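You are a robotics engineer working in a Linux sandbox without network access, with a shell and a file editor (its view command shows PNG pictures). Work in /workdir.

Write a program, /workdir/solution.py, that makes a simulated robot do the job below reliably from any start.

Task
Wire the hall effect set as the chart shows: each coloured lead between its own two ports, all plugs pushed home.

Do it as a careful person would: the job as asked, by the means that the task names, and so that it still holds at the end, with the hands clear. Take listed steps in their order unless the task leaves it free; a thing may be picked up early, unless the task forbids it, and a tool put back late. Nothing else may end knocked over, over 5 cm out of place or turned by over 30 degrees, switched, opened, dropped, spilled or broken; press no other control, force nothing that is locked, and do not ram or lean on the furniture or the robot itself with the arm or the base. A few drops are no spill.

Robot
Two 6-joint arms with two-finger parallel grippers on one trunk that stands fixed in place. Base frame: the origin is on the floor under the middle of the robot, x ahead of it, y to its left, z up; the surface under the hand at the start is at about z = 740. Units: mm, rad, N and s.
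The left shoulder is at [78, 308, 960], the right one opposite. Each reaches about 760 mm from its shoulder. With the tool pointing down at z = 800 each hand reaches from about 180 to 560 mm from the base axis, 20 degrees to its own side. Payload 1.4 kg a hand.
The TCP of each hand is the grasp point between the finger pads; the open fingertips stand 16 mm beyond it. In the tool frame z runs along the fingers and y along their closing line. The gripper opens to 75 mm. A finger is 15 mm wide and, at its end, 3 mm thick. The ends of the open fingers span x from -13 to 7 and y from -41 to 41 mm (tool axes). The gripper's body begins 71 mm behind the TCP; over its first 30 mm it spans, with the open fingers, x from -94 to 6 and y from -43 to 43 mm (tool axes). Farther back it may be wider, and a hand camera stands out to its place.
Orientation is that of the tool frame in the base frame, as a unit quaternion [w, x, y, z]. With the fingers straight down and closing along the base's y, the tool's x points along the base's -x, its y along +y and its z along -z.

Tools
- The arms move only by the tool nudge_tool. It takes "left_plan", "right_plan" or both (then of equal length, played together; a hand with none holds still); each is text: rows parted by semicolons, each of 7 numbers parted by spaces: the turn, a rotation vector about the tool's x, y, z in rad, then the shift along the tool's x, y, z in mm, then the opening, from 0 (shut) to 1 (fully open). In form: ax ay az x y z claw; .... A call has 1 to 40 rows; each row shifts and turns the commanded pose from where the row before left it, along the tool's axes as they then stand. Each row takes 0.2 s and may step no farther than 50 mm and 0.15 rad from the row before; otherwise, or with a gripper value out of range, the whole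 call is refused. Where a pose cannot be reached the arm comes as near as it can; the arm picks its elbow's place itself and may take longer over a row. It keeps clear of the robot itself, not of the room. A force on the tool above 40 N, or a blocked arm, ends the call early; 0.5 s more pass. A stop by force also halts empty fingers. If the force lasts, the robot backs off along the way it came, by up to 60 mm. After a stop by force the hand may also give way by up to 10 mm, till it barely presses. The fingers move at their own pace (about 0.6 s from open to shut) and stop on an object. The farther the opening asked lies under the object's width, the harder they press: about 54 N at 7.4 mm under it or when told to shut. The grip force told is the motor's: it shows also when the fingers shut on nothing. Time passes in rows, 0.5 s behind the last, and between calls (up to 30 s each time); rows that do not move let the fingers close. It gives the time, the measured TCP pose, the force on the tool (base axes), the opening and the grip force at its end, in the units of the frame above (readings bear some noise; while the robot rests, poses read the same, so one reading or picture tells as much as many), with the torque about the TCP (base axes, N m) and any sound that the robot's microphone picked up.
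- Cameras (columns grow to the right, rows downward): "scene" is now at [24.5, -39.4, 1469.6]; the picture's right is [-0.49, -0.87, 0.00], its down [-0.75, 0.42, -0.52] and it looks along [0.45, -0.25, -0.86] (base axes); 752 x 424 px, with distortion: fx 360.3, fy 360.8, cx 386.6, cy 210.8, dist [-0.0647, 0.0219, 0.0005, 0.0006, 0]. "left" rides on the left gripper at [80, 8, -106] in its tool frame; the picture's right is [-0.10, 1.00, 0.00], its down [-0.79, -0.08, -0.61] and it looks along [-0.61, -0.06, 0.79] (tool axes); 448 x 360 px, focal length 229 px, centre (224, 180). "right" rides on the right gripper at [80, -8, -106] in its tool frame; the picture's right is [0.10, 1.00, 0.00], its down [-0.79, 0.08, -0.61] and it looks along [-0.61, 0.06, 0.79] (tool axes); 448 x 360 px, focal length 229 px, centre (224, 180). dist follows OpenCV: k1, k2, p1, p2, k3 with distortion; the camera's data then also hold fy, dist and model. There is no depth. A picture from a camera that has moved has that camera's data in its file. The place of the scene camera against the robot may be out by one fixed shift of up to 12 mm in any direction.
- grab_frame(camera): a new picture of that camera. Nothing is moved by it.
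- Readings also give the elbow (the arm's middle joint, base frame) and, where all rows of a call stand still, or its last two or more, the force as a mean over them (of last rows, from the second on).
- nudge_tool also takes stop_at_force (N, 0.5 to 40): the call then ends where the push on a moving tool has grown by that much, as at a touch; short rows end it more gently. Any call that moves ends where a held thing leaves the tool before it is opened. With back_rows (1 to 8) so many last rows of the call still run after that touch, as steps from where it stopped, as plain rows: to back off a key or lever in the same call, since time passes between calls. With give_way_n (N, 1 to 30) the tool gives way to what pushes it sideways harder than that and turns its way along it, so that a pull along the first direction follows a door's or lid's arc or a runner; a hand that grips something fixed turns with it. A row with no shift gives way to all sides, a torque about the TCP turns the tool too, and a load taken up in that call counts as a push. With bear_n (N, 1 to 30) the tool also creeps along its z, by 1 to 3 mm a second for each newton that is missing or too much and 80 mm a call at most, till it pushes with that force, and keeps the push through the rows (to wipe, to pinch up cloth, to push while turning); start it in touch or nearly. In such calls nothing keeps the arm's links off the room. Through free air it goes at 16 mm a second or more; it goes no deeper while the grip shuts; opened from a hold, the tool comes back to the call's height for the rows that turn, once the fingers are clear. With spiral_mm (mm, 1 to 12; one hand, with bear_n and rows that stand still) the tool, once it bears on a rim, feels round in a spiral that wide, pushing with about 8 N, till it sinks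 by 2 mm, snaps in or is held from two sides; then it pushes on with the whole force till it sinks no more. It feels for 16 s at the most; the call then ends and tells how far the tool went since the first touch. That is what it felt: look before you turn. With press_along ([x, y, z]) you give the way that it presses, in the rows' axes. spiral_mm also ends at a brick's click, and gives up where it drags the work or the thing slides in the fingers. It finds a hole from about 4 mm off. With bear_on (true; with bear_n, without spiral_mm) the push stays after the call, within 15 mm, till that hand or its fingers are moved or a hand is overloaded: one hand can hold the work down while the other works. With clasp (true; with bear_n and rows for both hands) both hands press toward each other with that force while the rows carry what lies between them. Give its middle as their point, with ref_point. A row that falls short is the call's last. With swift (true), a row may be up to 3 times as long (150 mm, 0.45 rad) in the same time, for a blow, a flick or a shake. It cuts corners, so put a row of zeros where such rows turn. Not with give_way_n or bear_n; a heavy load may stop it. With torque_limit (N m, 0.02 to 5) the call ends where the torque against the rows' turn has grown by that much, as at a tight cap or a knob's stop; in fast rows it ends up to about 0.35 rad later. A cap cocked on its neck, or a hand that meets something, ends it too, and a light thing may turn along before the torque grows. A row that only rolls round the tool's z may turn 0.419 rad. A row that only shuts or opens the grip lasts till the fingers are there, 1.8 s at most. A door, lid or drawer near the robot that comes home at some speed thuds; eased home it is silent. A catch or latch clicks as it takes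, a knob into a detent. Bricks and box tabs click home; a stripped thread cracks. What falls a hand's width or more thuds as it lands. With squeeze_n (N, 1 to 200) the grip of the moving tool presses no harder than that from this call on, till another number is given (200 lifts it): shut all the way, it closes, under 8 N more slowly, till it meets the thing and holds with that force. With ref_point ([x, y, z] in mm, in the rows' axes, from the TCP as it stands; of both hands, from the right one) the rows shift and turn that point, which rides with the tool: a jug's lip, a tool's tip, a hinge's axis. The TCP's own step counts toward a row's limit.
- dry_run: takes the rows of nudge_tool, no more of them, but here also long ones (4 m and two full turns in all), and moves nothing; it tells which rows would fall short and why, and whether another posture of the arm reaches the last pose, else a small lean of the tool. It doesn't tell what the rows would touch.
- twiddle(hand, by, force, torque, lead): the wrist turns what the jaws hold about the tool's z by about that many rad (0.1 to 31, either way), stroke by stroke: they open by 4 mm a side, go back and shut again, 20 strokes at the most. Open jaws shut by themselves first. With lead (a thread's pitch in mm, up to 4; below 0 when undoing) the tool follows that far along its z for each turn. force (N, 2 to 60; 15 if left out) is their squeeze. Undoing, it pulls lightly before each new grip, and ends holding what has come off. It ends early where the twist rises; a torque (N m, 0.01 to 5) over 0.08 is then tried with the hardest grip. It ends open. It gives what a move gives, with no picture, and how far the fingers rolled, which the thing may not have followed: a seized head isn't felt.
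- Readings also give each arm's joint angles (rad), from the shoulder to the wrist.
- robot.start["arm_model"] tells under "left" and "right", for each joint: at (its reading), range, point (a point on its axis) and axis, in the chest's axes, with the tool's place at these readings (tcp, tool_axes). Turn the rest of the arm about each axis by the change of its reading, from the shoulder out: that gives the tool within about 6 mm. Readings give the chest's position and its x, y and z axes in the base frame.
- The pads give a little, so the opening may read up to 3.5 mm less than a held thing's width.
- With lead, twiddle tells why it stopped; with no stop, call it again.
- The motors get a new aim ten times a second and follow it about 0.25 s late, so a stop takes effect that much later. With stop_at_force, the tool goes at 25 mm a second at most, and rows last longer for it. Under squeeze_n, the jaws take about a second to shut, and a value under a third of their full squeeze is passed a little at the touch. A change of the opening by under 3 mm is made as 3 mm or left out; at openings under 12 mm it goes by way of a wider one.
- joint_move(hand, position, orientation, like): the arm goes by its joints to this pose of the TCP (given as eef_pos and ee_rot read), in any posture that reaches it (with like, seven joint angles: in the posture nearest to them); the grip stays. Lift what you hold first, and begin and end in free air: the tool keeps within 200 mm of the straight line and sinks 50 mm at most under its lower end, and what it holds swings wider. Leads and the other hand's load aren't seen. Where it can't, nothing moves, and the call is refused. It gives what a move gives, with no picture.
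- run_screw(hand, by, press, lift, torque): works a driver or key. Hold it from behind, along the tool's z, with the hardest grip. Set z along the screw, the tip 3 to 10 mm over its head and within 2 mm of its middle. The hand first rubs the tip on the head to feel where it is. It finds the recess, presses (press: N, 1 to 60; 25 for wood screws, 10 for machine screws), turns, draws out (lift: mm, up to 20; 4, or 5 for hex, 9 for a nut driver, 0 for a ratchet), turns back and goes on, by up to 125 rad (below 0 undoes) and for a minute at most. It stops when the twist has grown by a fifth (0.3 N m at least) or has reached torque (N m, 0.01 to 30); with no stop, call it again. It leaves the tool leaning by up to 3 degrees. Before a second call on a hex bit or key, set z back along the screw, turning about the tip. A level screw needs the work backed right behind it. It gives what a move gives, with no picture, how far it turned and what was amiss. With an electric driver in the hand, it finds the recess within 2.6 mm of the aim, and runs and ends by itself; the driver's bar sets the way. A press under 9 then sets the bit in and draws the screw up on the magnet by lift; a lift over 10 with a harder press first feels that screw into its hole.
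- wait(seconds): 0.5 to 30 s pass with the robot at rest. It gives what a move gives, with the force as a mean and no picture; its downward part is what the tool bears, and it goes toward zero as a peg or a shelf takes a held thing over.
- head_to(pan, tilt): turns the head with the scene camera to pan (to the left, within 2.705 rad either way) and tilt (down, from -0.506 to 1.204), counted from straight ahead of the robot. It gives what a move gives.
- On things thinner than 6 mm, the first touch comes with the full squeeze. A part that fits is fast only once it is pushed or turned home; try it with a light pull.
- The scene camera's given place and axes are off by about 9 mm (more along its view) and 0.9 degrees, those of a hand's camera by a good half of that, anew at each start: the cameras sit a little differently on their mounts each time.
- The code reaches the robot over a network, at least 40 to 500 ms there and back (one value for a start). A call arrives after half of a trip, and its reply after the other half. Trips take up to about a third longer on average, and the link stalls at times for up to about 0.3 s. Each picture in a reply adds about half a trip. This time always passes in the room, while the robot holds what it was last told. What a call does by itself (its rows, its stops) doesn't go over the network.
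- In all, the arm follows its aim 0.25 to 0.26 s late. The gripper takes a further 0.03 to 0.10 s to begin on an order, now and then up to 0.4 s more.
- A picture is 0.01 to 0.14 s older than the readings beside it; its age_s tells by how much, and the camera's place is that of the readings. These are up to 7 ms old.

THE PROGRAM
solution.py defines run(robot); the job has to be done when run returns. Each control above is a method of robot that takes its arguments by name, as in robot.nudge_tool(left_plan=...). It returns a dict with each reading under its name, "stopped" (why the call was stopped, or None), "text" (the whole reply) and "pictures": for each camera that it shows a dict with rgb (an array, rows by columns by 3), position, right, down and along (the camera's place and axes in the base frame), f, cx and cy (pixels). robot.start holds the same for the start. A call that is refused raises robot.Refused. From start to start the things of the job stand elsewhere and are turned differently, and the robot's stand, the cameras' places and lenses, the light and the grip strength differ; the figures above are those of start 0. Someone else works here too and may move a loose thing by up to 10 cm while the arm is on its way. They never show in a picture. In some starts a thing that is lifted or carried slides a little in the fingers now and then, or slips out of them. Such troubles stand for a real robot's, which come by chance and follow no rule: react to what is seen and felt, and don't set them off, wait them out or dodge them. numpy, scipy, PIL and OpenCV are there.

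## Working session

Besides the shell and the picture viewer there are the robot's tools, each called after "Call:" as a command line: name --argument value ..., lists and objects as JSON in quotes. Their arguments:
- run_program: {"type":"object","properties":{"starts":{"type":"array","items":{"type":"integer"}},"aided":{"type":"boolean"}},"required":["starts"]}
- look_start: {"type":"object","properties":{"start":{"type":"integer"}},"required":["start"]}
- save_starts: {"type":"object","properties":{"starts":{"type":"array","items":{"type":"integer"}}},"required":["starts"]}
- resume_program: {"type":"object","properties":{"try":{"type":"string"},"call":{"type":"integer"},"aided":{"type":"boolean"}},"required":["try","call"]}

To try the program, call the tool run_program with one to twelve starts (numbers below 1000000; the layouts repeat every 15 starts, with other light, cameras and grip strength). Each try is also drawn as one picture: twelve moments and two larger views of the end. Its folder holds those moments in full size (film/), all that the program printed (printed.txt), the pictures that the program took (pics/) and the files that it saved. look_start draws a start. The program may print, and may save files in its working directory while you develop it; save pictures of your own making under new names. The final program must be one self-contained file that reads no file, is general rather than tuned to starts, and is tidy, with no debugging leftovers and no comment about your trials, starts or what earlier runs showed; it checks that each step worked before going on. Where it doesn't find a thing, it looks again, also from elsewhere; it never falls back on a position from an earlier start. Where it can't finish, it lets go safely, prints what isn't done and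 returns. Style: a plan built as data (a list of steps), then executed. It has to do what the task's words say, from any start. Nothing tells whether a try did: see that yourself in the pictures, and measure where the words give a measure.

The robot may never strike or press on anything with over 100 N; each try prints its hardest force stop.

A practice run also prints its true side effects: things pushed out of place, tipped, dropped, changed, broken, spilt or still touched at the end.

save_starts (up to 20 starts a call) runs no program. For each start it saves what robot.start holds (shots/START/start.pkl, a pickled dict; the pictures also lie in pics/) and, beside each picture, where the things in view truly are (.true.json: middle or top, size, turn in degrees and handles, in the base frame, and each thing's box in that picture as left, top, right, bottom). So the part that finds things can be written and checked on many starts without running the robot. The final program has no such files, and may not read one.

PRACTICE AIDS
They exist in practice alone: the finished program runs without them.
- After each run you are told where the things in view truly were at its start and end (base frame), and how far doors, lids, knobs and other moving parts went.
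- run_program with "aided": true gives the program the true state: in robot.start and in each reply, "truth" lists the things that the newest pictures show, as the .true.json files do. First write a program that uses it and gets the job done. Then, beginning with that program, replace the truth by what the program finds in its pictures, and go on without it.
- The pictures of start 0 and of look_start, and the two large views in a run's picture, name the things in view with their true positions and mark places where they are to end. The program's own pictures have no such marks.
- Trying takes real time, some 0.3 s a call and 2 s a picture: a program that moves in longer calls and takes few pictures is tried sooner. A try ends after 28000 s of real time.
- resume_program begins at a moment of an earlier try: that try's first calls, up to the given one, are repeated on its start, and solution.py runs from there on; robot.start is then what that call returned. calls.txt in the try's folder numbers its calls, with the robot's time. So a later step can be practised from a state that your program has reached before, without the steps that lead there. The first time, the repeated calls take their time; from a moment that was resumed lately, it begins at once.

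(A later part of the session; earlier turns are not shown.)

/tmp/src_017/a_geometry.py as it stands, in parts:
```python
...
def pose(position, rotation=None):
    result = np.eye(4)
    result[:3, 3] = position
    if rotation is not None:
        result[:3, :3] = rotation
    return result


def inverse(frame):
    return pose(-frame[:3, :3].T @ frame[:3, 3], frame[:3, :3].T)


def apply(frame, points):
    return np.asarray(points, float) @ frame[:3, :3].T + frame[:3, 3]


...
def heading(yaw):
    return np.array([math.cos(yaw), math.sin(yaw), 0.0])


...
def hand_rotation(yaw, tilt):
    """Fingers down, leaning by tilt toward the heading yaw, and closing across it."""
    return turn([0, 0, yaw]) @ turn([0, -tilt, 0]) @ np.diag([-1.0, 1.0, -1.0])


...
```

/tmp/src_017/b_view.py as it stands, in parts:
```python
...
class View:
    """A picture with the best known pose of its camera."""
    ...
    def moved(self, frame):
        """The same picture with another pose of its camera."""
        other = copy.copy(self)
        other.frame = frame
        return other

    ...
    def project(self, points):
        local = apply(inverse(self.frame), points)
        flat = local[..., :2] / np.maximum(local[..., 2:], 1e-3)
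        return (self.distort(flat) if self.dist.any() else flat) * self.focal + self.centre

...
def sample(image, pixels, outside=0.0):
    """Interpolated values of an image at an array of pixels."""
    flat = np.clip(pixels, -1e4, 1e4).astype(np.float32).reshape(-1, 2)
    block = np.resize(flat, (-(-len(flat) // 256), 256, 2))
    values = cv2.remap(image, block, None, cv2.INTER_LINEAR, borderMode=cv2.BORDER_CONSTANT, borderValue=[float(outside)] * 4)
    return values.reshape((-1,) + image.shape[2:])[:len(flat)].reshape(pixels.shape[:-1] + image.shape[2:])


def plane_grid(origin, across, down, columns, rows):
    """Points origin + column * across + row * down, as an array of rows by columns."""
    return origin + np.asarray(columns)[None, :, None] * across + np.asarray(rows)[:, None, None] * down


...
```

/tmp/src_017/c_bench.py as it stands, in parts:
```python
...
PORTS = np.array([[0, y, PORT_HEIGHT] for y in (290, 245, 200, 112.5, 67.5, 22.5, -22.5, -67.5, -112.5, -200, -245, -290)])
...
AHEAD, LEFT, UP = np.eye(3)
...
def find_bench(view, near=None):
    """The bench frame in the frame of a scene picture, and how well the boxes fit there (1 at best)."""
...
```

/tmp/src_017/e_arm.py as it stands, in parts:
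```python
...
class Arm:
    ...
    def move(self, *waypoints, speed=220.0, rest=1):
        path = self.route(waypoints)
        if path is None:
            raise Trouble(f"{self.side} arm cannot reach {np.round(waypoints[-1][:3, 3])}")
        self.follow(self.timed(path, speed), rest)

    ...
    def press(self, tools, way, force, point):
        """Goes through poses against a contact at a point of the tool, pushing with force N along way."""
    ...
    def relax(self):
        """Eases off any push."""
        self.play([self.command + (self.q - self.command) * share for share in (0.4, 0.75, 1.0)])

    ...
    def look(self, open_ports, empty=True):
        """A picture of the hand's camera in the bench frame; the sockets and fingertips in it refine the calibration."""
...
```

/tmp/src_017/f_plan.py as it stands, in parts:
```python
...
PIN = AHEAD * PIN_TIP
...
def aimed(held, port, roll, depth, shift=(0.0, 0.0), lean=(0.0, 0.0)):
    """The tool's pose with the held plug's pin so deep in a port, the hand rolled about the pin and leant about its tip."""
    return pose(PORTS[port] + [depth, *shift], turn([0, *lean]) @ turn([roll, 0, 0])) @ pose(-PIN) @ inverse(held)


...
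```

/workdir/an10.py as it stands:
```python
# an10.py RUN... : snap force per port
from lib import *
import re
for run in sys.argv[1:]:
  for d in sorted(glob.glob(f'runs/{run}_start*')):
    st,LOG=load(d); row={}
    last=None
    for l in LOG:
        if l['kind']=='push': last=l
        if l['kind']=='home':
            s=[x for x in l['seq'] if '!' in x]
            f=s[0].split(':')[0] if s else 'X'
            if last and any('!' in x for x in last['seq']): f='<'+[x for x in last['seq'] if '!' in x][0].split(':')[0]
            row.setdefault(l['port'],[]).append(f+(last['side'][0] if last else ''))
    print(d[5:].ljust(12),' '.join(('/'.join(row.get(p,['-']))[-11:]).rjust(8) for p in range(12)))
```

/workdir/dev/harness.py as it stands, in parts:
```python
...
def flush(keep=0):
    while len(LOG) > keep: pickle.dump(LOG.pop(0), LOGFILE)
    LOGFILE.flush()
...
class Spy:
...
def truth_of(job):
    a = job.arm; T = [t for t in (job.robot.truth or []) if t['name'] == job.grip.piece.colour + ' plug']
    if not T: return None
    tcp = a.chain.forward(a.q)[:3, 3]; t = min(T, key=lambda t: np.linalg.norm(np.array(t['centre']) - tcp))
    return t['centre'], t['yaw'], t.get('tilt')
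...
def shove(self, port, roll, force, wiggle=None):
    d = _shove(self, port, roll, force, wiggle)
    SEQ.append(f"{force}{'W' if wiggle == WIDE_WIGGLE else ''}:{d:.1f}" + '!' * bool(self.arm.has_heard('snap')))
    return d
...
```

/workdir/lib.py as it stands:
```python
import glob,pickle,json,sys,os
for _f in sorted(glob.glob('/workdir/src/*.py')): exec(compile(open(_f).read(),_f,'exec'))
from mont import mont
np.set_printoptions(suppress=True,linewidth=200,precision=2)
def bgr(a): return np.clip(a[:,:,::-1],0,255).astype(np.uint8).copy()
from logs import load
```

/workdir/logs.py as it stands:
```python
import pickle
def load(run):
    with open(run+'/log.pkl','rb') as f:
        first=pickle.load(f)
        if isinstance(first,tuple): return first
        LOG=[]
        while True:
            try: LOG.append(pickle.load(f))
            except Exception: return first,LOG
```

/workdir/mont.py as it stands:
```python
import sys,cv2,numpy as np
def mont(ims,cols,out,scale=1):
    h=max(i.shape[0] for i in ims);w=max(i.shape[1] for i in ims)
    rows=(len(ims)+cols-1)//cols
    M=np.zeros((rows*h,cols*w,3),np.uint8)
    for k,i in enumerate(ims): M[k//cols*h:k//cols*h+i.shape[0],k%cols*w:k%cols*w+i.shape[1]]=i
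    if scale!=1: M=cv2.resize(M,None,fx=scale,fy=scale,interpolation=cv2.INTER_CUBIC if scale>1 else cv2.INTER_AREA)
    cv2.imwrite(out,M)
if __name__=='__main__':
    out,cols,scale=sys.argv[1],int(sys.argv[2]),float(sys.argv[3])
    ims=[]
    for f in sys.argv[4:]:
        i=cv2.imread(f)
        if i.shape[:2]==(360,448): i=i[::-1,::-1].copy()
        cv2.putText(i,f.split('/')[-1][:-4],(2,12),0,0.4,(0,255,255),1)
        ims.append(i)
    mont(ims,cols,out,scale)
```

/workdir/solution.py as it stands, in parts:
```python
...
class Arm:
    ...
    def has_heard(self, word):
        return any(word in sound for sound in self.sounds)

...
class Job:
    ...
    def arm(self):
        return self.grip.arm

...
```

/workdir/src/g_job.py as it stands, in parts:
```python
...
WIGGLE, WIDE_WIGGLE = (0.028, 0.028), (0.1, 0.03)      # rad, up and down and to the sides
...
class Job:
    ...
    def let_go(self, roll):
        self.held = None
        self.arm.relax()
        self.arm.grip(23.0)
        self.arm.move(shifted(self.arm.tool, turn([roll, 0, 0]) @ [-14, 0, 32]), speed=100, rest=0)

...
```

```bash
cd /workdir && python3 replay.py 017_16 517 | tail -1; cat > dev/resume.py <<'E'
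import base64, zlib, io, traceback
class _U(pickle.Unpickler):
    def find_class(self, module, name):
        return globals()[name] if module == '__main__' else super().find_class(module, name)
def resumed(robot):
    job = _U(io.BytesIO(zlib.decompress(base64.b64decode(STATE)))).load()
    job.robot = robot = Spy(robot); robot.job = job
    for a in job.arms: a.robot = robot
    return job
def show(job, tag=''):
    r, s = job.arm.reply, job.arm.side
    print(tag, r[s + '_eef_pos'], 'F', r[s + '_force'], 'M', r[s + '_moment'], 'w', r[s + '_grip_width'], truth_of(job), (r.get('stopped') or '')[11:60], *job.arm.sounds)
def run(robot):
    job = resumed(robot)
    try: experiment(job)
    except Exception: print(traceback.format_exc())
    flush()
E
cat > br.sh <<'E'
#!/bin/bash
# br.sh STATE EXPERIMENT
cd /workdir; cat src/*.py dev/harness.py states/$1.py dev/resume.py dev/$2.py > solution.py; python3 -m py_compile solution.py && echo built
E
chmod +x br.sh
cat > dev/x1.py <<'E'
def experiment(job):
    port, roll = 2, 0.0
    job.arm.sounds.clear()
    for force in (12, 13, 14, 15, 16, 18, 20, 22, 24, 26, 28, 30, 32):
        d = job.shove(port, roll, force); show(job, f'{force} {d:.1f}')
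        if job.arm.has_heard('snap'): break
E
./br.sh 017_16_517 x1
```

```text
{9: 'yellow', 5: 'yellow', 3: 'green', 0: 'green', 7: 'blue', 10: 'blue', 1: 'red', 4: 'red', 6: 'black'} black plug at -103, 134, turned 24 left
built
```

Call:
resume_program --try "017_start16" --call 517 --aided true

```text
start 16: the program ran to its end; ended at 846 s after 18 calls; force stops 6, the hardest at 40 N; side effects: hs black lead b is still touched; picture: runs/018_start16/film.png
truly, at the start (base frame, mm): blue lead middle [303.0, 270.0, 743.0]; blue plug middle [404.0, 339.0, 745.0], turned -76.0 degrees; blue plug middle [424.0, 256.0, 745.0], turned -76.0 degrees; red lead middle [293.0, 134.0, 743.0]; red plug middle [390.0, 207.0, 745.0], turned -74.0 degrees; red plug middle [414.0, 125.0, 745.0], turned -74.0 degrees; white lead middle [299.0, 14.0, 743.0]; white plug middle [415.0, 51.0, 745.0], turned -93.0 degrees; white plug middle [412.0, -34.0, 745.0], turned -93.0 degrees; black lead middle [253.0, -126.0, 743.0]; black plug middle [370.0, -88.0, 745.0], turned -92.0 degrees; black plug middle [366.0, -173.0, 745.0], turned -92.0 degrees; yellow lead middle [321.0, -278.0, 743.0]; yellow plug middle [438.0, -242.0, 745.0], turned -93.0 degrees; yellow plug middle [433.0, -327.0, 745.0], turned -93.0 degrees; green lead middle [328.0, -394.0, 743.0]
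truly, at the end (base frame, mm): blue lead middle [416.0, -225.0, 773.0]; blue plug middle [493.0, -128.0, 776.0], turned -90.0 degrees; blue plug middle [493.0, -305.0, 776.0], turned 90.0 degrees; red lead middle [386.0, 97.0, 757.0]; red plug middle [493.0, 185.0, 776.0], turned -90.0 degrees; red plug middle [493.0, 7.0, 776.0], turned -90.0 degrees; white lead middle [364.0, -121.0, 760.0]; white plug middle [435.0, -91.0, 746.0], turned -158.0 degrees; white plug middle [489.0, -173.0, 776.0], turned -90.0 degrees; black lead middle [393.0, 32.0, 763.0]; black plug middle [493.0, -82.0, 776.0], turned -90.0 degrees; black plug middle [490.0, 140.0, 776.0], turned 90.0 degrees; yellow lead middle [406.0, -150.0, 767.0]; yellow plug middle [492.0, -260.0, 776.0], turned -90.0 degrees; yellow plug middle [493.0, -38.0, 776.0], turned -90.0 degrees; green lead middle [464.0, 143.0, 769.0]
12 9.5 [479.0, 144.4, 782.6] F [-22.0, 4.4, 2.6] M [-0.04, -0.11, 0.15] w 9.6 ([488.0, 140.0, 776.0], 90.0, 90) 
13 10.0 [479.9, 144.9, 782.9] F [-24.1, 3.5, 1.7] M [0.0, -0.1, 0.15] w 9.6 ([489.0, 140.0, 776.0], 90.0, 90) 
14 10.2 [480.5, 144.8, 783.3] F [-21.9, 1.8, 3.2] M [0.01, -0.08, 0.11] w 9.6 ([489.0, 140.0, 776.0], 90.0, 90) 
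15 10.3 [480.9, 144.8, 783.4] F [-25.2, 3.2, 2.7] M [-0.01, -0.03, 0.14] w 9.6 ([489.0, 140.0, 776.0], 90.0, 90) 
16 11.0 [482.0, 144.7, 783.3] F [-28.0, 3.7, 1.7] M [-0.06, -0.06, 0.13] w 9.6 ([490.0, 140.0, 776.0], 90.0, 90) 
18 11.2 [482.8, 144.9, 783.8] F [-29.3, 2.7, 1.6] M [0.0, -0.08, 0.11] w 9.6 ([490.0, 140.0, 776.0], 90.0, 90) 
20 11.0 [483.3, 144.8, 784.0] F [-30.1, 3.2, 1.5] M [-0.07, -0.05, 0.12] w 9.6 ([490.0, 140.0, 776.0], 90.0, 90) 
22 11.2 [484.3, 144.5, 784.1] F [-32.7, 4.0, 1.1] M [-0.02, -0.02, 0.15] w 9.6 ([490.0, 140.0, 776.0], 90.0, 90) 
24 10.9 [477.1, 144.9, 782.5] F [1.5, -1.6, 1.1] M [0.01, 0.0, -0.01] w 9.6 ([490.0, 140.0, 776.0], 90.0, 90) 
26 10.9 [477.1, 144.9, 782.1] F [1.1, 0.2, 1.4] M [0.02, -0.01, -0.01] w 9.6 ([490.0, 140.0, 776.0], 89.0, 90) 
28 11.5 [477.4, 145.4, 781.9] F [3.1, -2.0, 0.8] M [0.01, 0.06, 0.03] w 9.6 ([490.0, 140.0, 776.0], 89.0, 91) 
30 10.3 [476.3, 145.8, 781.3] F [-0.9, -0.3, -0.8] M [0.05, 0.01, 0.06] w 9.6 ([489.0, 140.0, 775.0], 88.0, 91) 
    17 stopped in row 8 (left hand): the force on the tool passed its limit at 40 N (the readings are from 
32 11.2 [477.2, 145.4, 781.8] F [-1.1, 0.0, -0.4] M [0.0, -0.14, 0.05] w 9.6 ([490.0, 140.0, 776.0], 90.0, 90)
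```

```bash
cd /workdir && ls runs/018_start16 runs/018_start16/film | head -40; cat an8.py
```

```text
runs/018_start16:
calls.txt
film
film.png
log.pkl
printed.txt
solution.py

runs/018_start16/film:
00_0s.png
01_34s.png
02_66s.png
03_90s.png
04_134s.png
05_198s.png
06_276s.png
07_391s.png
08_549s.png
09_645s.png
10_755s.png
11_846s.png
# an8.py run:call ... : crops of the held plug
from lib import *
ims=[];cache={}
for a in sys.argv[1:]:
    run,call=a.split(':'); run='runs/'+run.replace('_','_start')
    if run not in cache: cache={run:load(run)}
    st,LOG=cache[run]
    l=next(l for l in LOG if l['kind']=='pic' and 'held' in l and l['call']>=int(call))
    v=View(l['pic'],l['mount']); c=v.project(l['held'][:3,3]); x0,y0=int(c[0])-45,int(c[1])-85
    im=np.clip(v.rgb[y0:y0+135,x0:x0+90]/255,0,1)**0.6*255
    im=cv2.resize(bgr(im),None,fx=3,fy=3,interpolation=cv2.INTER_CUBIC)
    for al in (-25,-15,15,31):
        p=(v.project(apply(l['held'],[al,0,0]))-[x0,y0]+.5)*3-.5; cv2.circle(im,tuple(np.round(p).astype(int)),2,(255,0,255),-1)
    im=im[::-1,::-1].copy(); cv2.putText(im,f"{a} {l['call']} {l['true'] and l['true'][1:]}",(2,12),0,.42,(0,255,255),1); ims.append(im)
mont(ims,6,'v/a.png')
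```

View /workdir/runs/018_start16/film.png

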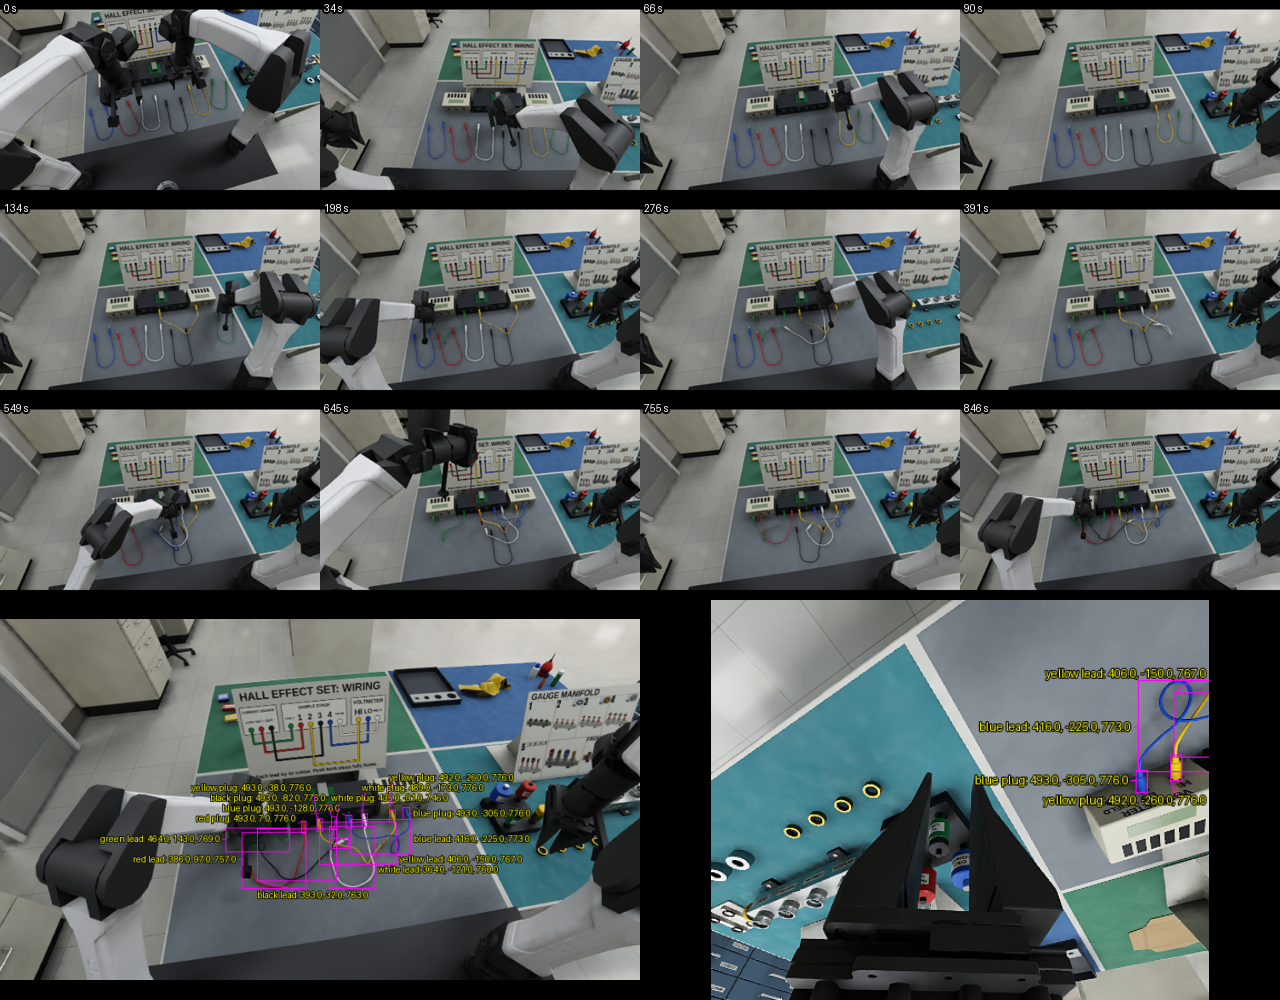

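```bash
cd /workdir && cat > hp.py <<'E'
# hp.py run:call ... : whole hand pictures (upright) at or after a call
from lib import *
ims=[];cache={}
for a in sys.argv[1:]:
    run,call=a.split(':'); run='runs/'+run.replace('_','_start')
    if run not in cache: cache={run:load(run)}
    st,LOG=cache[run]
    l=next(l for l in LOG if l['kind']=='pic' and l['call']>=int(call))
    im=np.clip(np.asarray(l['pic']['rgb'],np.float32)/255,0,1)**0.6*255
    im=bgr(im)
    if l['cam']!='scene': im=im[::-1,::-1].copy()
    im=cv2.resize(im,None,fx=1.5,fy=1.5,interpolation=cv2.INTER_CUBIC)
    cv2.putText(im,f"{a} {l['call']}",(2,12),0,.5,(0,255,255),1); ims.append(im)
mont(ims,2,'v/a.png')
E
python3 hp.py 017_16:513 017_16:168 017_24:313 017_23:522
```

```text
(no output)
```

View /workdir/v/a.png

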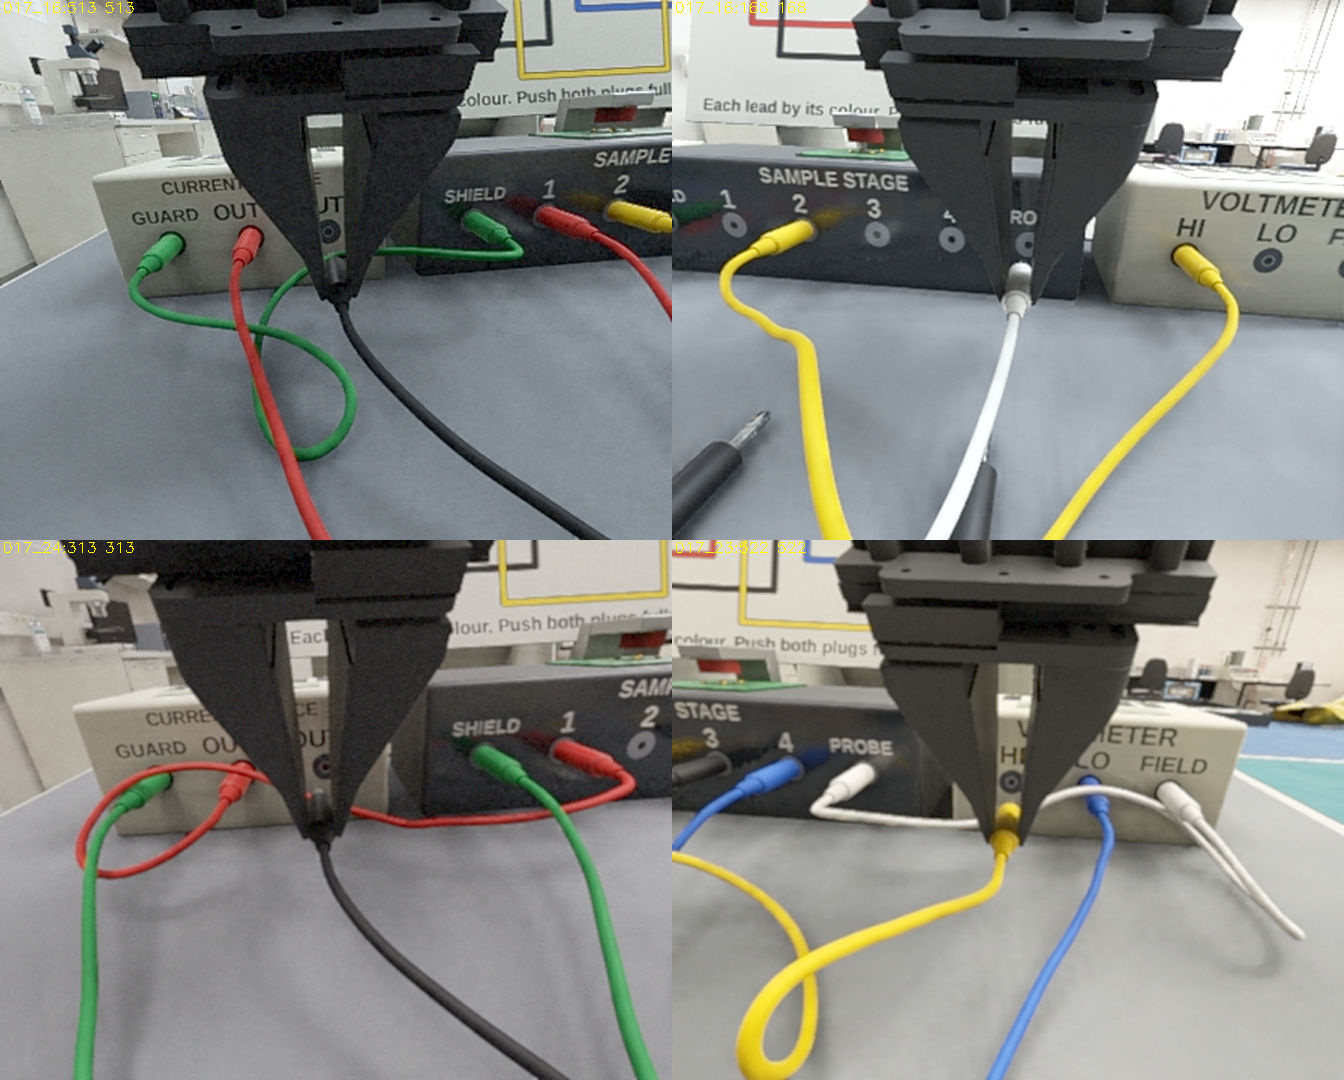

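```bash
cd /workdir && cat > dev/x1.py <<'E'
def experiment(job):
    port, roll, arm = 2, 0.0, job.arm
    job.arm.sounds.clear()
    for force in (14,):
        d = job.shove(port, roll, force, WIGGLE); show(job, f'{force} {d:.1f}')
    job.let_go(roll)
    arm.opening = 75.0
    for x, y, z, yaw, tilt in ((-30, 200, 75, 0, 0.1), (-50, 215, 70, -0.9, 0.3), (-60, 190, 75, 0.6, 0.3)):
        arm.move(pose([x, y, z], hand_rotation(yaw, tilt)))
        arm.look([])
E
./br.sh 017_16_517 x1
```

```text
built
```

Call:
resume_program --try "017_start16" --call 517 --aided true

```text
start 16: the program ran to its end; ended at 841 s after 11 calls; force stops 0; side effects: none; picture: runs/019_start16/film.png
truly, at the start (base frame, mm): blue lead middle [303.0, 270.0, 743.0]; blue plug middle [404.0, 339.0, 745.0], turned -76.0 degrees; blue plug middle [424.0, 256.0, 745.0], turned -76.0 degrees; red lead middle [293.0, 134.0, 743.0]; red plug middle [390.0, 207.0, 745.0], turned -74.0 degrees; red plug middle [414.0, 125.0, 745.0], turned -74.0 degrees; white lead middle [299.0, 14.0, 743.0]; white plug middle [415.0, 51.0, 745.0], turned -93.0 degrees; white plug middle [412.0, -34.0, 745.0], turned -93.0 degrees; black lead middle [253.0, -126.0, 743.0]; black plug middle [370.0, -88.0, 745.0], turned -92.0 degrees; black plug middle [366.0, -173.0, 745.0], turned -92.0 degrees; yellow lead middle [321.0, -278.0, 743.0]; yellow plug middle [438.0, -242.0, 745.0], turned -93.0 degrees; yellow plug middle [433.0, -327.0, 745.0], turned -93.0 degrees; green lead middle [328.0, -394.0, 743.0]
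truly, at the end (base frame, mm): blue lead middle [416.0, -225.0, 773.0]; blue plug middle [493.0, -128.0, 776.0], turned -90.0 degrees; blue plug middle [493.0, -305.0, 776.0], turned 90.0 degrees; red lead middle [386.0, 97.0, 757.0]; red plug middle [493.0, 185.0, 776.0], turned -90.0 degrees; red plug middle [493.0, 7.0, 776.0], turned -90.0 degrees; white lead middle [364.0, -121.0, 760.0]; white plug middle [435.0, -91.0, 746.0], turned -158.0 degrees; white plug middle [489.0, -173.0, 776.0], turned -90.0 degrees; black lead middle [392.0, 32.0, 763.0]; black plug middle [493.0, -82.0, 776.0], turned -90.0 degrees; black plug middle [490.0, 140.0, 776.0], turned 90.0 degrees; yellow lead middle [406.0, -150.0, 767.0]; yellow plug middle [492.0, -260.0, 776.0], turned -90.0 degrees; yellow plug middle [493.0, -38.0, 776.0], turned -90.0 degrees; green lead middle [464.0, 143.0, 769.0]
14 10.8 [476.8, 144.7, 782.6] F [0.0, 0.3, 0.6] M [-0.03, -0.16, 0.02] w 9.6 ([490.0, 140.0, 776.0], 90.0, 90)
```

```bash
cd /workdir && python3 - <<'E'
from lib import *
st,LOG=load('runs/019_start16')
ims=[]
for l in LOG:
    if l['kind']=='pic':
        v=View(l['pic'],l['frame']); c=v.project(PORTS[2]-AHEAD*10); x0,y0=max(int(c[0])-60,0),max(int(c[1])-50,0)
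        im=bgr(np.clip(v.rgb[y0:y0+100,x0:x0+120]/255,0,1)**0.6*255)[::-1,::-1]
        ims.append(cv2.resize(im,None,fx=4,fy=4,interpolation=cv2.INTER_CUBIC))
mont(ims,3,'v/a.png')
E
```

```text
(no output)
```

View /workdir/v/a.png

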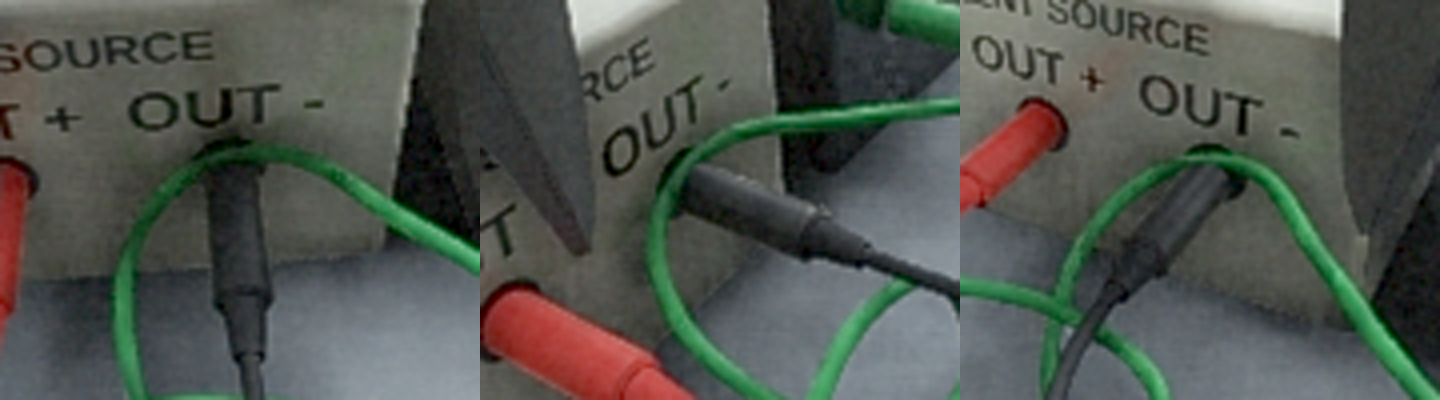

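```bash
cd /workdir
cat > dev/x1.py <<'E'
def pull(self, port, roll, force, wiggle=None):
    arm, pin = self.arm, apply(self.held, PIN)
    leans = [(0, 0), *(wiggle * heading(angle)[:2] for angle in np.arange(9) * math.pi / 4), (0, 0)] if wiggle else [(0, 0)]
    depth, *shift = apply(arm.tool, pin) - PORTS[port]
    try:
        arm.press([aimed(self.held, port, roll, depth - 3, shift, (pitch, yaw)) for pitch, yaw in leans], -AHEAD, force, pin)
    except Trouble:
        pass
    return (apply(arm.tool, pin) - PORTS[port]).round(1)
def experiment(job):
    port, roll, arm = 2, 0.0, job.arm
    job.arm.sounds.clear()
    for force in (14, 20):
        d = job.shove(port, roll, force, WIGGLE); show(job, f'{force} {d:.1f}')
    arm.relax()
    for force, w in ((0, None), (2, None), (2, WIGGLE), (4, None), (4, WIGGLE), (6, None), (6, WIGGLE), (9, None), (9, WIGGLE), (12, WIGGLE)):
        d = pull(job, port, roll, force, w); show(job, f'-{force} {bool(w)} {d}')
        if d[0] < -3: break
E
./br.sh 017_16_517 x1
```

```text
built
```

Call:
resume_program --try "017_start16" --call 517 --aided true

```text
start 16: the program ran to its end; ended at 851 s after 14 calls; force stops 0; side effects: hs black lead b is still touched; hs green lead is still touched; picture: runs/020_start16/film.png
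truly, at the start (base frame, mm): blue lead middle [303.0, 270.0, 743.0]; blue plug middle [404.0, 339.0, 745.0], turned -76.0 degrees; blue plug middle [424.0, 256.0, 745.0], turned -76.0 degrees; red lead middle [293.0, 134.0, 743.0]; red plug middle [390.0, 207.0, 745.0], turned -74.0 degrees; red plug middle [414.0, 125.0, 745.0], turned -74.0 degrees; white lead middle [299.0, 14.0, 743.0]; white plug middle [415.0, 51.0, 745.0], turned -93.0 degrees; white plug middle [412.0, -34.0, 745.0], turned -93.0 degrees; black lead middle [253.0, -126.0, 743.0]; black plug middle [370.0, -88.0, 745.0], turned -92.0 degrees; black plug middle [366.0, -173.0, 745.0], turned -92.0 degrees; yellow lead middle [321.0, -278.0, 743.0]; yellow plug middle [438.0, -242.0, 745.0], turned -93.0 degrees; yellow plug middle [433.0, -327.0, 745.0], turned -93.0 degrees; green lead middle [328.0, -394.0, 743.0]
truly, at the end (base frame, mm): blue lead middle [416.0, -225.0, 773.0]; blue plug middle [493.0, -128.0, 776.0], turned -90.0 degrees; blue plug middle [493.0, -305.0, 776.0], turned 90.0 degrees; red lead middle [386.0, 97.0, 757.0]; red plug middle [493.0, 185.0, 776.0], turned -90.0 degrees; red plug middle [493.0, 7.0, 776.0], turned -90.0 degrees; white lead middle [364.0, -121.0, 760.0]; white plug middle [435.0, -91.0, 746.0], turned -158.0 degrees; white plug middle [489.0, -173.0, 776.0], turned -90.0 degrees; black lead middle [363.0, 28.0, 765.0]; black plug middle [493.0, -82.0, 776.0], turned -90.0 degrees; black plug middle [417.0, 154.0, 748.0], turned 96.0 degrees; yellow lead middle [405.0, -150.0, 767.0]; yellow plug middle [492.0, -260.0, 776.0], turned -90.0 degrees; yellow plug middle [493.0, -38.0, 776.0], turned -90.0 degrees; green lead middle [423.0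, 156.0, 760.0]
14 10.8 [476.8, 144.7, 782.6] F [0.0, 0.3, 0.6] M [-0.03, -0.16, 0.02] w 9.6 ([490.0, 140.0, 776.0], 90.0, 90) 
20 11.2 [477.2, 144.7, 781.7] F [1.8, -1.3, 0.1] M [0.02, 0.06, 0.01] w 9.6 ([490.0, 140.0, 776.0], 89.0, 91) 
-0 False [12.2  0.1  0.7] [476.7, 142.7, 782.1] F [7.4, -1.4, -4.5] M [-0.06, -0.07, -0.12] w 9.6 ([490.0, 140.0, 776.0], 90.0, 91) 
-2 False [11.8  0.2  0.7] [476.0, 142.8, 782.0] F [8.8, -2.6, -4.1] M [0.0, 0.06, -0.1] w 9.6 ([490.0, 140.0, 776.0], 90.0, 91) 
-2 True [11.3  0.3  0.8] [475.5, 142.9, 782.3] F [10.4, -1.8, -3.7] M [0.0, 0.23, -0.16] w 9.6 ([490.0, 140.0, 776.0], 90.0, 90) 
-4 False [10.7  0.6  0.7] [474.8, 142.8, 782.1] F [12.5, -2.5, -3.8] M [-0.03, 0.19, -0.16] w 9.6 ([490.0, 140.0, 776.0], 90.0, 91) 
-4 True [10.4  0.6  0.7] [474.6, 143.0, 782.5] F [12.4, -2.4, -4.3] M [0.0, 0.18, -0.13] w 9.6 ([489.0, 140.0, 776.0], 90.0, 90) 
-6 False [ 9.1  1.5 -0.2] [473.1, 143.3, 781.3] F [13.4, -2.3, -4.7] M [0.0, 0.15, -0.15] w 9.6 ([489.0, 140.0, 776.0], 90.0, 91) 
-6 True [ 8.4  1.3 -0.3] [472.4, 143.5, 781.2] F [13.7, -1.4, -3.6] M [0.02, 0.16, -0.15] w 9.6 ([489.0, 140.0, 776.0], 90.0, 90) 
-9 False [ 7.5  1.8 -0.7] [471.5, 143.8, 780.6] F [16.0, -2.5, -4.4] M [-0.02, 0.17, -0.14] w 9.6 ([489.0, 140.0, 776.0], 90.0, 91) 
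-9 True [-62.2  13.4 -33.9] [405.9, 156.9, 760.6] F [8.5, -2.9, -2.4] M [-0.03, 0.08, -0.06] w 9.6 ([417.0, 154.0, 748.0], 96.0, 77)
```

```bash
cd /workdir && python3 - <<'E'
import glob,re,collections
S=collections.defaultdict(list)
fits=collections.defaultdict(list)
for f in glob.glob('runs/017_start*/printed.txt'):
    first=False;col=None
    for line in open(f):
        if '] pick' in line: col=line.split()[4]
        if '] insert' in line: first=True
        if line.startswith('    try'):
            m=re.search(r'fit ([\d.]+) pitch (\S+) .*sock (\d)',line)
            t=re.search(r'\], (\S+), (\d+)\)',line)
            if t: fits[col].append((float(m[1]),int(m[2]),int(t[2])))
            if first:
                S[min(int(m[3]),3)].append(('W' if 'W:' in line else 'I') if line.strip().endswith('IN') else 'm')
            first=False
for k in sorted(S): print(k,collections.Counter(S[k]))
for c in fits:
    print(c,' '.join(f'{a:.2f}/{b}/{t}' for a,b,t in sorted(fits[c])[:14]))
E
```

```text
0 Counter({'I': 23, 'W': 3, 'm': 1})
1 Counter({'I': 12, 'm': 5, 'W': 1})
2 Counter({'I': 24, 'm': 2, 'W': 2})
3 Counter({'I': 40, 'm': 9, 'W': 2})
blue 0.50/-1/90 0.50/0/90 0.50/0/90 0.53/0/90 0.53/0/90 0.54/-1/91 0.54/0/90 0.54/0/90 0.55/0/89 0.55/0/90 0.56/0/88 0.56/0/89 0.57/-1/89 0.57/0/89
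black 0.43/-1/90 0.44/-1/91 0.46/-1/91 0.47/-2/91 0.47/-1/91 0.47/0/90 0.49/-2/89 0.50/-2/91 0.50/-1/90 0.51/-2/91 0.51/-1/91 0.51/1/88 0.52/-3/92 0.52/-2/91
red 0.49/0/89 0.49/0/89 0.52/0/90 0.53/0/89 0.54/0/90 0.55/0/89 0.55/0/89 0.55/0/90 0.56/-1/90 0.56/0/90 0.56/2/89 0.58/0/89 0.59/0/89 0.60/-1/91
yellow 0.31/2/75 0.38/-4/75 0.40/-8/79 0.40/-6/77 0.40/-6/77 0.40/-6/77 0.40/-4/75 0.40/-1/72 0.41/-9/85 0.41/0/86 0.43/-2/88 0.44/-6/87 0.44/-2/88 0.45/-2/87
white 0.26/-7/147 0.32/-12/168 0.32/-11/165 0.37/-6/167 0.40/-1/168 0.40/0/166 0.41/-3/169 0.44/-1/91 0.45/1/89 0.46/1/88 0.47/-3/91 0.49/-1/91 0.49/-1/91 0.49/0/90
```

```bash
cd /workdir && grep -v '^ *$' runs/017_start15/printed.txt | sed -n 38,46p | cut -c1-200; python3 an8.py 017_15:287 017_15:306 017_15:325 017_15:363 017_16:168 017_12:235
```

```text
[390 #253] pick left red plug at -167, -20, turned -50 tilt 0.5 back False cost 0.7
[403 #260] insert 1
    try OUT+ #262 fit 0.49 pitch 0 pin [-1.2 -0.2 -0.5] sock 0 roll 0.0 touch [ 1.2 -0.4 -0.3] ([528.0, 133.0, 777.0], 89.0, 89) 3:2.4 11:8.7 IN
    home 14:15.2! 17:14.7!
[425 #276] pick right white plug at -124, 113, turned -7 tilt 0.5 back False cost 1.1
[438 #283] lift_out [ -82.61 -357.24  465.  ]
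[450 #285] insert 8
    try PROBE #287 fit 0.26 pitch -7 pin [ 0.7 -0.1 -0. ] sock 2 roll 0.0 touch [2.3 1.1 0.1] ([527.0, -222.0, 770.0], -89.0, 147) 3:13.5 11:16.8 IN
    302 stopped in row 7 (right hand): the force on the tool passed its limit at 40 N (the readings are from
```

View /workdir/v/a.png

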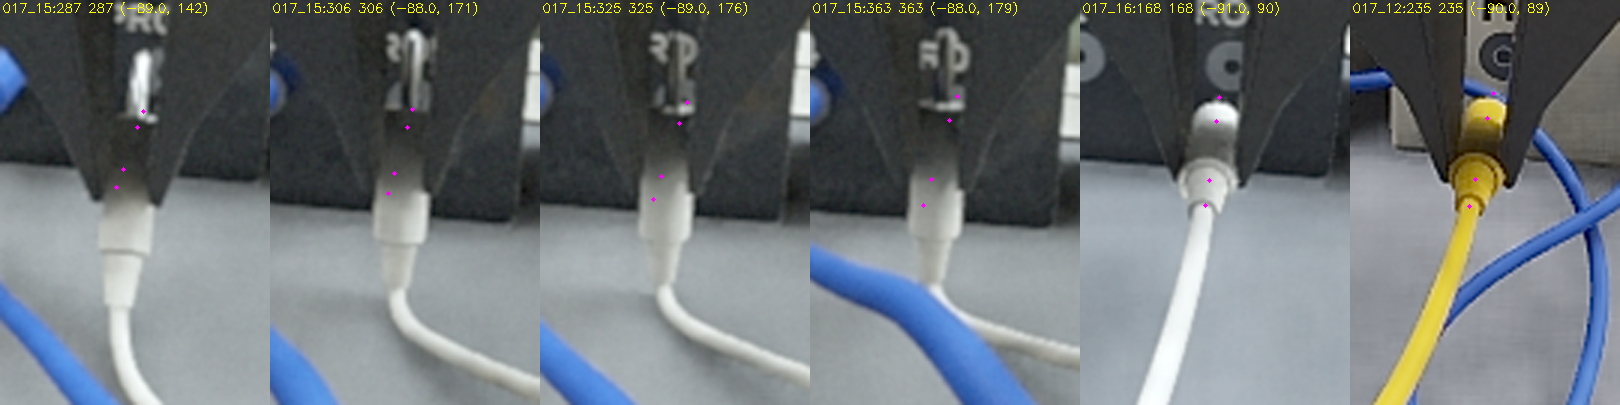

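```bash
cd /workdir && cat sc.py; cat > sc2.py <<'E'
# sc2.py run:call ... : last scene picture before a call, warped on the plane of the ports (z=35), with a mm grid
from lib import *
ims=[];cache={}
for a in sys.argv[1:]:
    run,call=a.split(':'); run='runs/'+run.replace('_','_start')
    if run not in cache: cache={run:load(run)}
    st,LOG=cache[run]
    l=[l for l in LOG if l['kind']=='pic' and l['cam']=='scene' and l['call']<=int(call)][-1]
    v=View(l['pic']); bench,fit=find_bench(v); v=v.moved(inverse(bench)@v.frame)
    g=plane_grid(np.array([30.,350,35]),-LEFT,-AHEAD,np.arange(0,700,.5),np.arange(0,170,.5))
    im=bgr(np.clip(sample(v.rgb,v.project(g))/255,0,1)**.7*255)
    for x in (0,-20,-40,-60): im[(30-x)*2,::8]=(255,0,255)
    cv2.putText(im,f"{a} {l['call']}",(2,12),0,.5,(0,255,255),1); ims.append(im)
mont(ims,1,'v/a.png')
E
python3 sc2.py 017_16:504 017_24:297 017_23:513 017_12:226
```

```text
# sc.py RUN lo hi [cols] : scene pictures (cropped to the bench) between two calls
from lib import *
st,LOG=load(sys.argv[1]); lo,hi=int(sys.argv[2]),int(sys.argv[3]); cols=int(sys.argv[4]) if len(sys.argv)>4 else 2
ims=[];bench=None;last=None
for l in LOG:
    if l['kind']=='pic' and l['cam']=='scene':
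        v=View(l['pic'])
        if bench is None: bench,_=find_bench(v)
        if not lo<=l['call']<=hi: continue
        if last is not None and l['call']-last<4: last=l['call']; continue
        last=l['call']
        p=v.project(apply(bench,grid([-340,30],[-430,430],[0,60])))
        x0,y0=np.maximum(p.min(0),0).astype(int); x1,y1=p.max(0).astype(int)
        im=cv2.resize(bgr(v.rgb[y0:y1,x0:x1]),(760,int(760*(y1-y0)/(min(x1,752)-x0))),interpolation=cv2.INTER_CUBIC)
        cv2.putText(im,str(l['call']),(2,14),0,.5,(0,255,255),1); ims.append(im)
mont(ims[:8],cols,'v/a.png'); print(len(ims))
```

View /workdir/v/a.png

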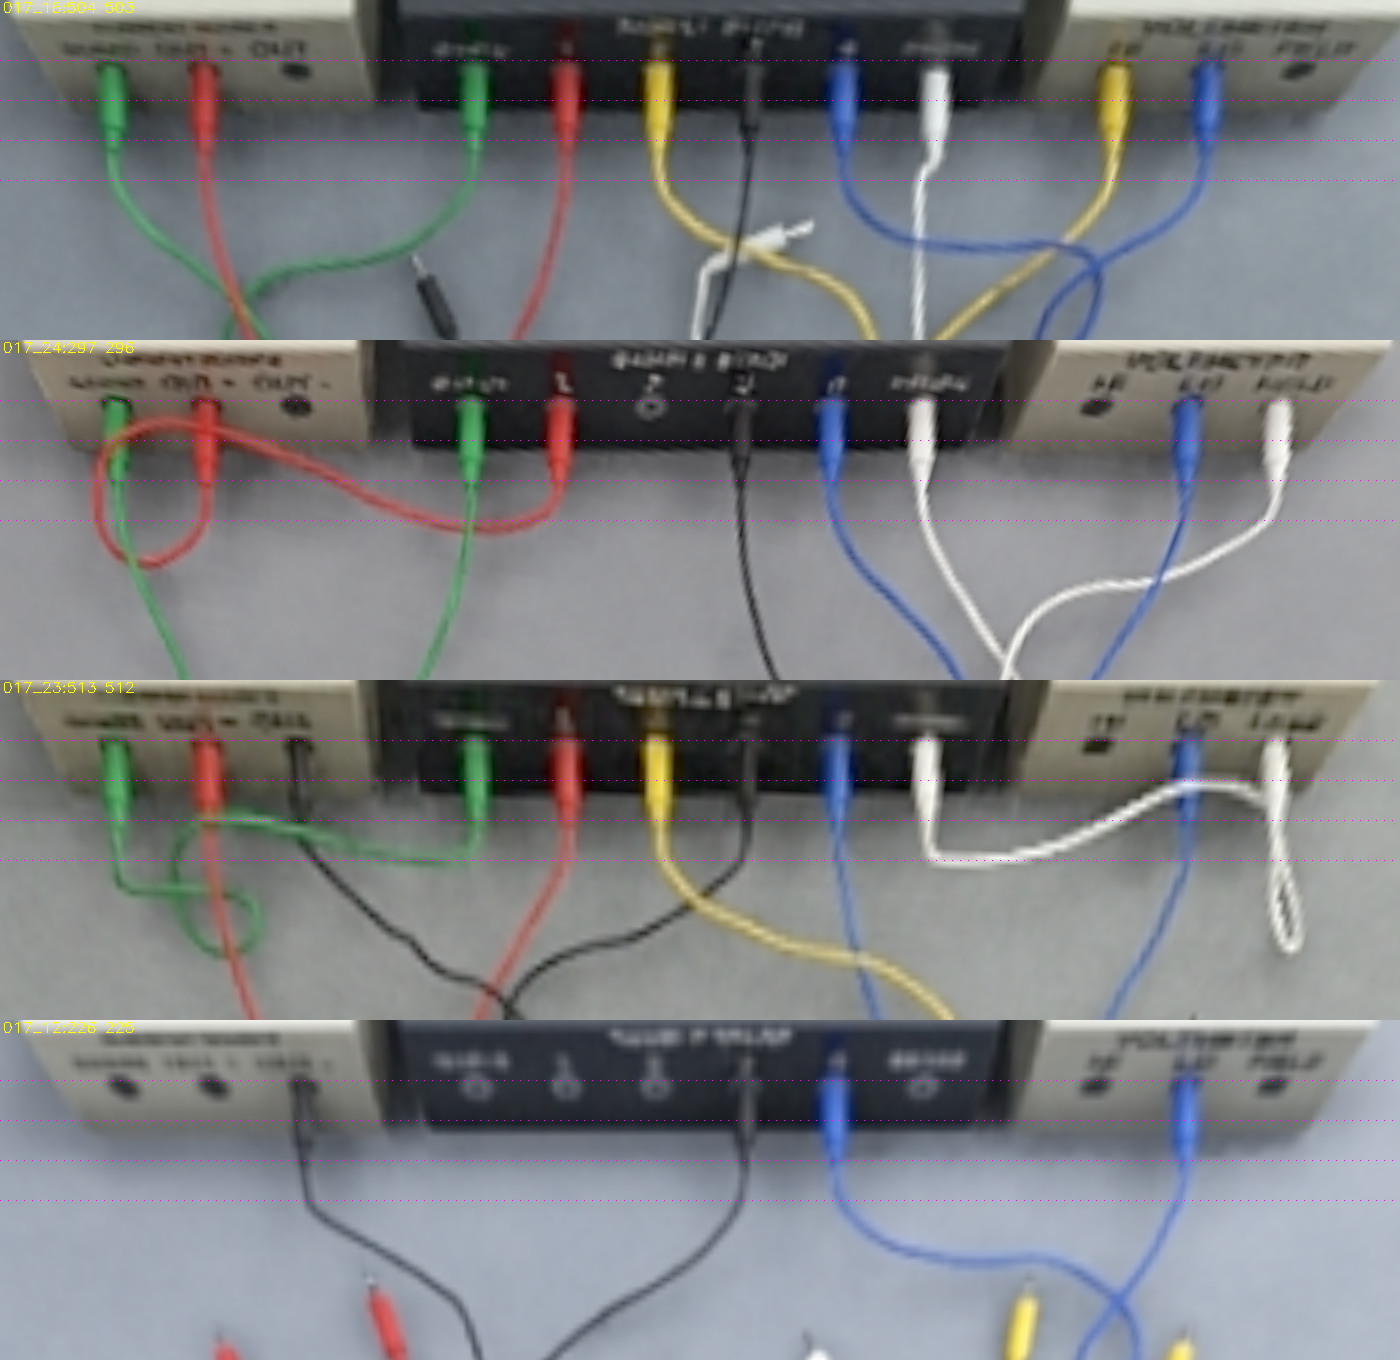

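```bash
cd /workdir && grep -h -E 'fingers closed|held risk' runs/017_*/printed.txt | grep -E 'cord|width [0-4]\.' | cut -c1-110 | sort | uniq -c | sort -rn | head -40; cat runs/017_*/printed.txt | grep -E 'lead: ' | sed -E 's/-?[0-9.]+/N/g; s/^[a-z]+ lead: //; s/(red|blue|green|black|white|yellow) //' | sort | uniq -c | sort -rn
```

```text
     12     held risk 0.6 width 1.2
      8     held risk 0.6 width 1.6
      4     held risk 0.6 width 1.5
      4     held risk 0.6 width 1.4
      3     held risk 0.6 width 2.2
      3     held risk 0.6 width 1.8
      2     held risk 0.6 width 2.0
      2     held risk 0.6 width 1.7
      1 yellow lead: the fingers closed to 1.0 mm on the yellow cord at -132, -116, turned -40
      1 white lead: the fingers closed to 0.7 mm on the white cord at -170, -359, turned -5
      1 white lead: the fingers closed to 0.0 mm on the white cord at -204, -43, turned -15
      1 black lead: the fingers closed to 0.9 mm on the black cord at -153, 104, turned 77
      1 black lead: the fingers closed to 0.8 mm on the black cord at -118, 158, turned 22
      1 black lead: the fingers closed to 0.8 mm on the black cord at -101, 167, turned 22
      1 black lead: the fingers closed to 0.6 mm on the black cord at -98, 143, turned 37
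      1 black lead: the fingers closed to 0.6 mm on the black cord at -145, 53, turned 131
      1 black lead: the fingers closed to 0.6 mm on the black cord at -122, 148, turned 27
      1 black lead: the fingers closed to 0.6 mm on the black cord at -113, 149, turned 21
      1 black lead: the fingers closed to 0.3 mm on the black cord at -99, 164, turned 31
      1 black lead: the fingers closed to 0.3 mm on the black cord at -122, 126, turned 40
      1 black lead: the fingers closed to 0.2 mm on the black cord at -91, 168, turned 34
      1 black lead: the fingers closed to 0.0 mm on the black cord at -93, 152, turned 48
      1 black lead: the fingers closed to 0.0 mm on the black cord at -92, 173, turned 31
      1 black lead: the fingers closed to 0.0 mm on the black cord at -90, 153, turned 40
      1 black lead: the fingers closed to 0.0 mm on the black cord at -80, 170, turned 44
      1 black lead: the fingers closed to 0.0 mm on the black cord at -154, 76, turned -131
      1 black lead: the fingers closed to 0.0 mm on the black cord at -141, 39, turned 137
      1 black lead: the fingers closed to 0.0 mm on the black cord at -140, 43, turned 138
      1 black lead: the fingers closed to 0.0 mm on the black cord at -136, 14, turned 130
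      1 black lead: the fingers closed to 0.0 mm on the black cord at -135, 15, turned 127
      1 black lead: the fingers closed to 0.0 mm on the black cord at -129, 29, turned -82
      1 black lead: the fingers closed to 0.0 mm on the black cord at -125, 31, turned 123
      1 black lead: the fingers closed to 0.0 mm on the black cord at -123, 25, turned -40
      1 black lead: the fingers closed to 0.0 mm on the black cord at -123, 16, turned 132
      1 black lead: the fingers closed to 0.0 mm on the black cord at -122, 128, turned 42
      1 black lead: the fingers closed to 0.0 mm on the black cord at -104, 6, turned -49
      1     held risk 2.8 width 1.6
      1     held risk 1.9 width 1.2
      1     held risk 1.8 width 1.0
      1     held risk 1.4 width 1.7
     35 the plug at N, N, turned N is not there
     34 the hand is held back by N mm
     28 the fingers closed to N mm on the cord at N, N, turned N
     23 the plug at N, N, turned N lies too close to another cord
      9 the cord at N, N, turned N is not there
      3 the plug did not go into port HI as it was held
      3 left arm: stopped in row N (left hand): the force on the tool passed its limit at N N (the readings are from after the stop); the commanded pose is now the measuone
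      2 the plug at N, N, turned N cannot be taken as it lies
      2 the fingers closed to N mm on the plug at N, N, turned N
      2 right arm: stopped in row N (right hand): the force on the tool passed its limit at N N (the readings are from after the stop); the commanded pose is now the measuone
      1 the plug did not go into port PROBE as it was held
      1 the plug did not go into port OUT- as it was held
      1 the plug did not go into port N as it was held
      1 the cord has left the fingers
```

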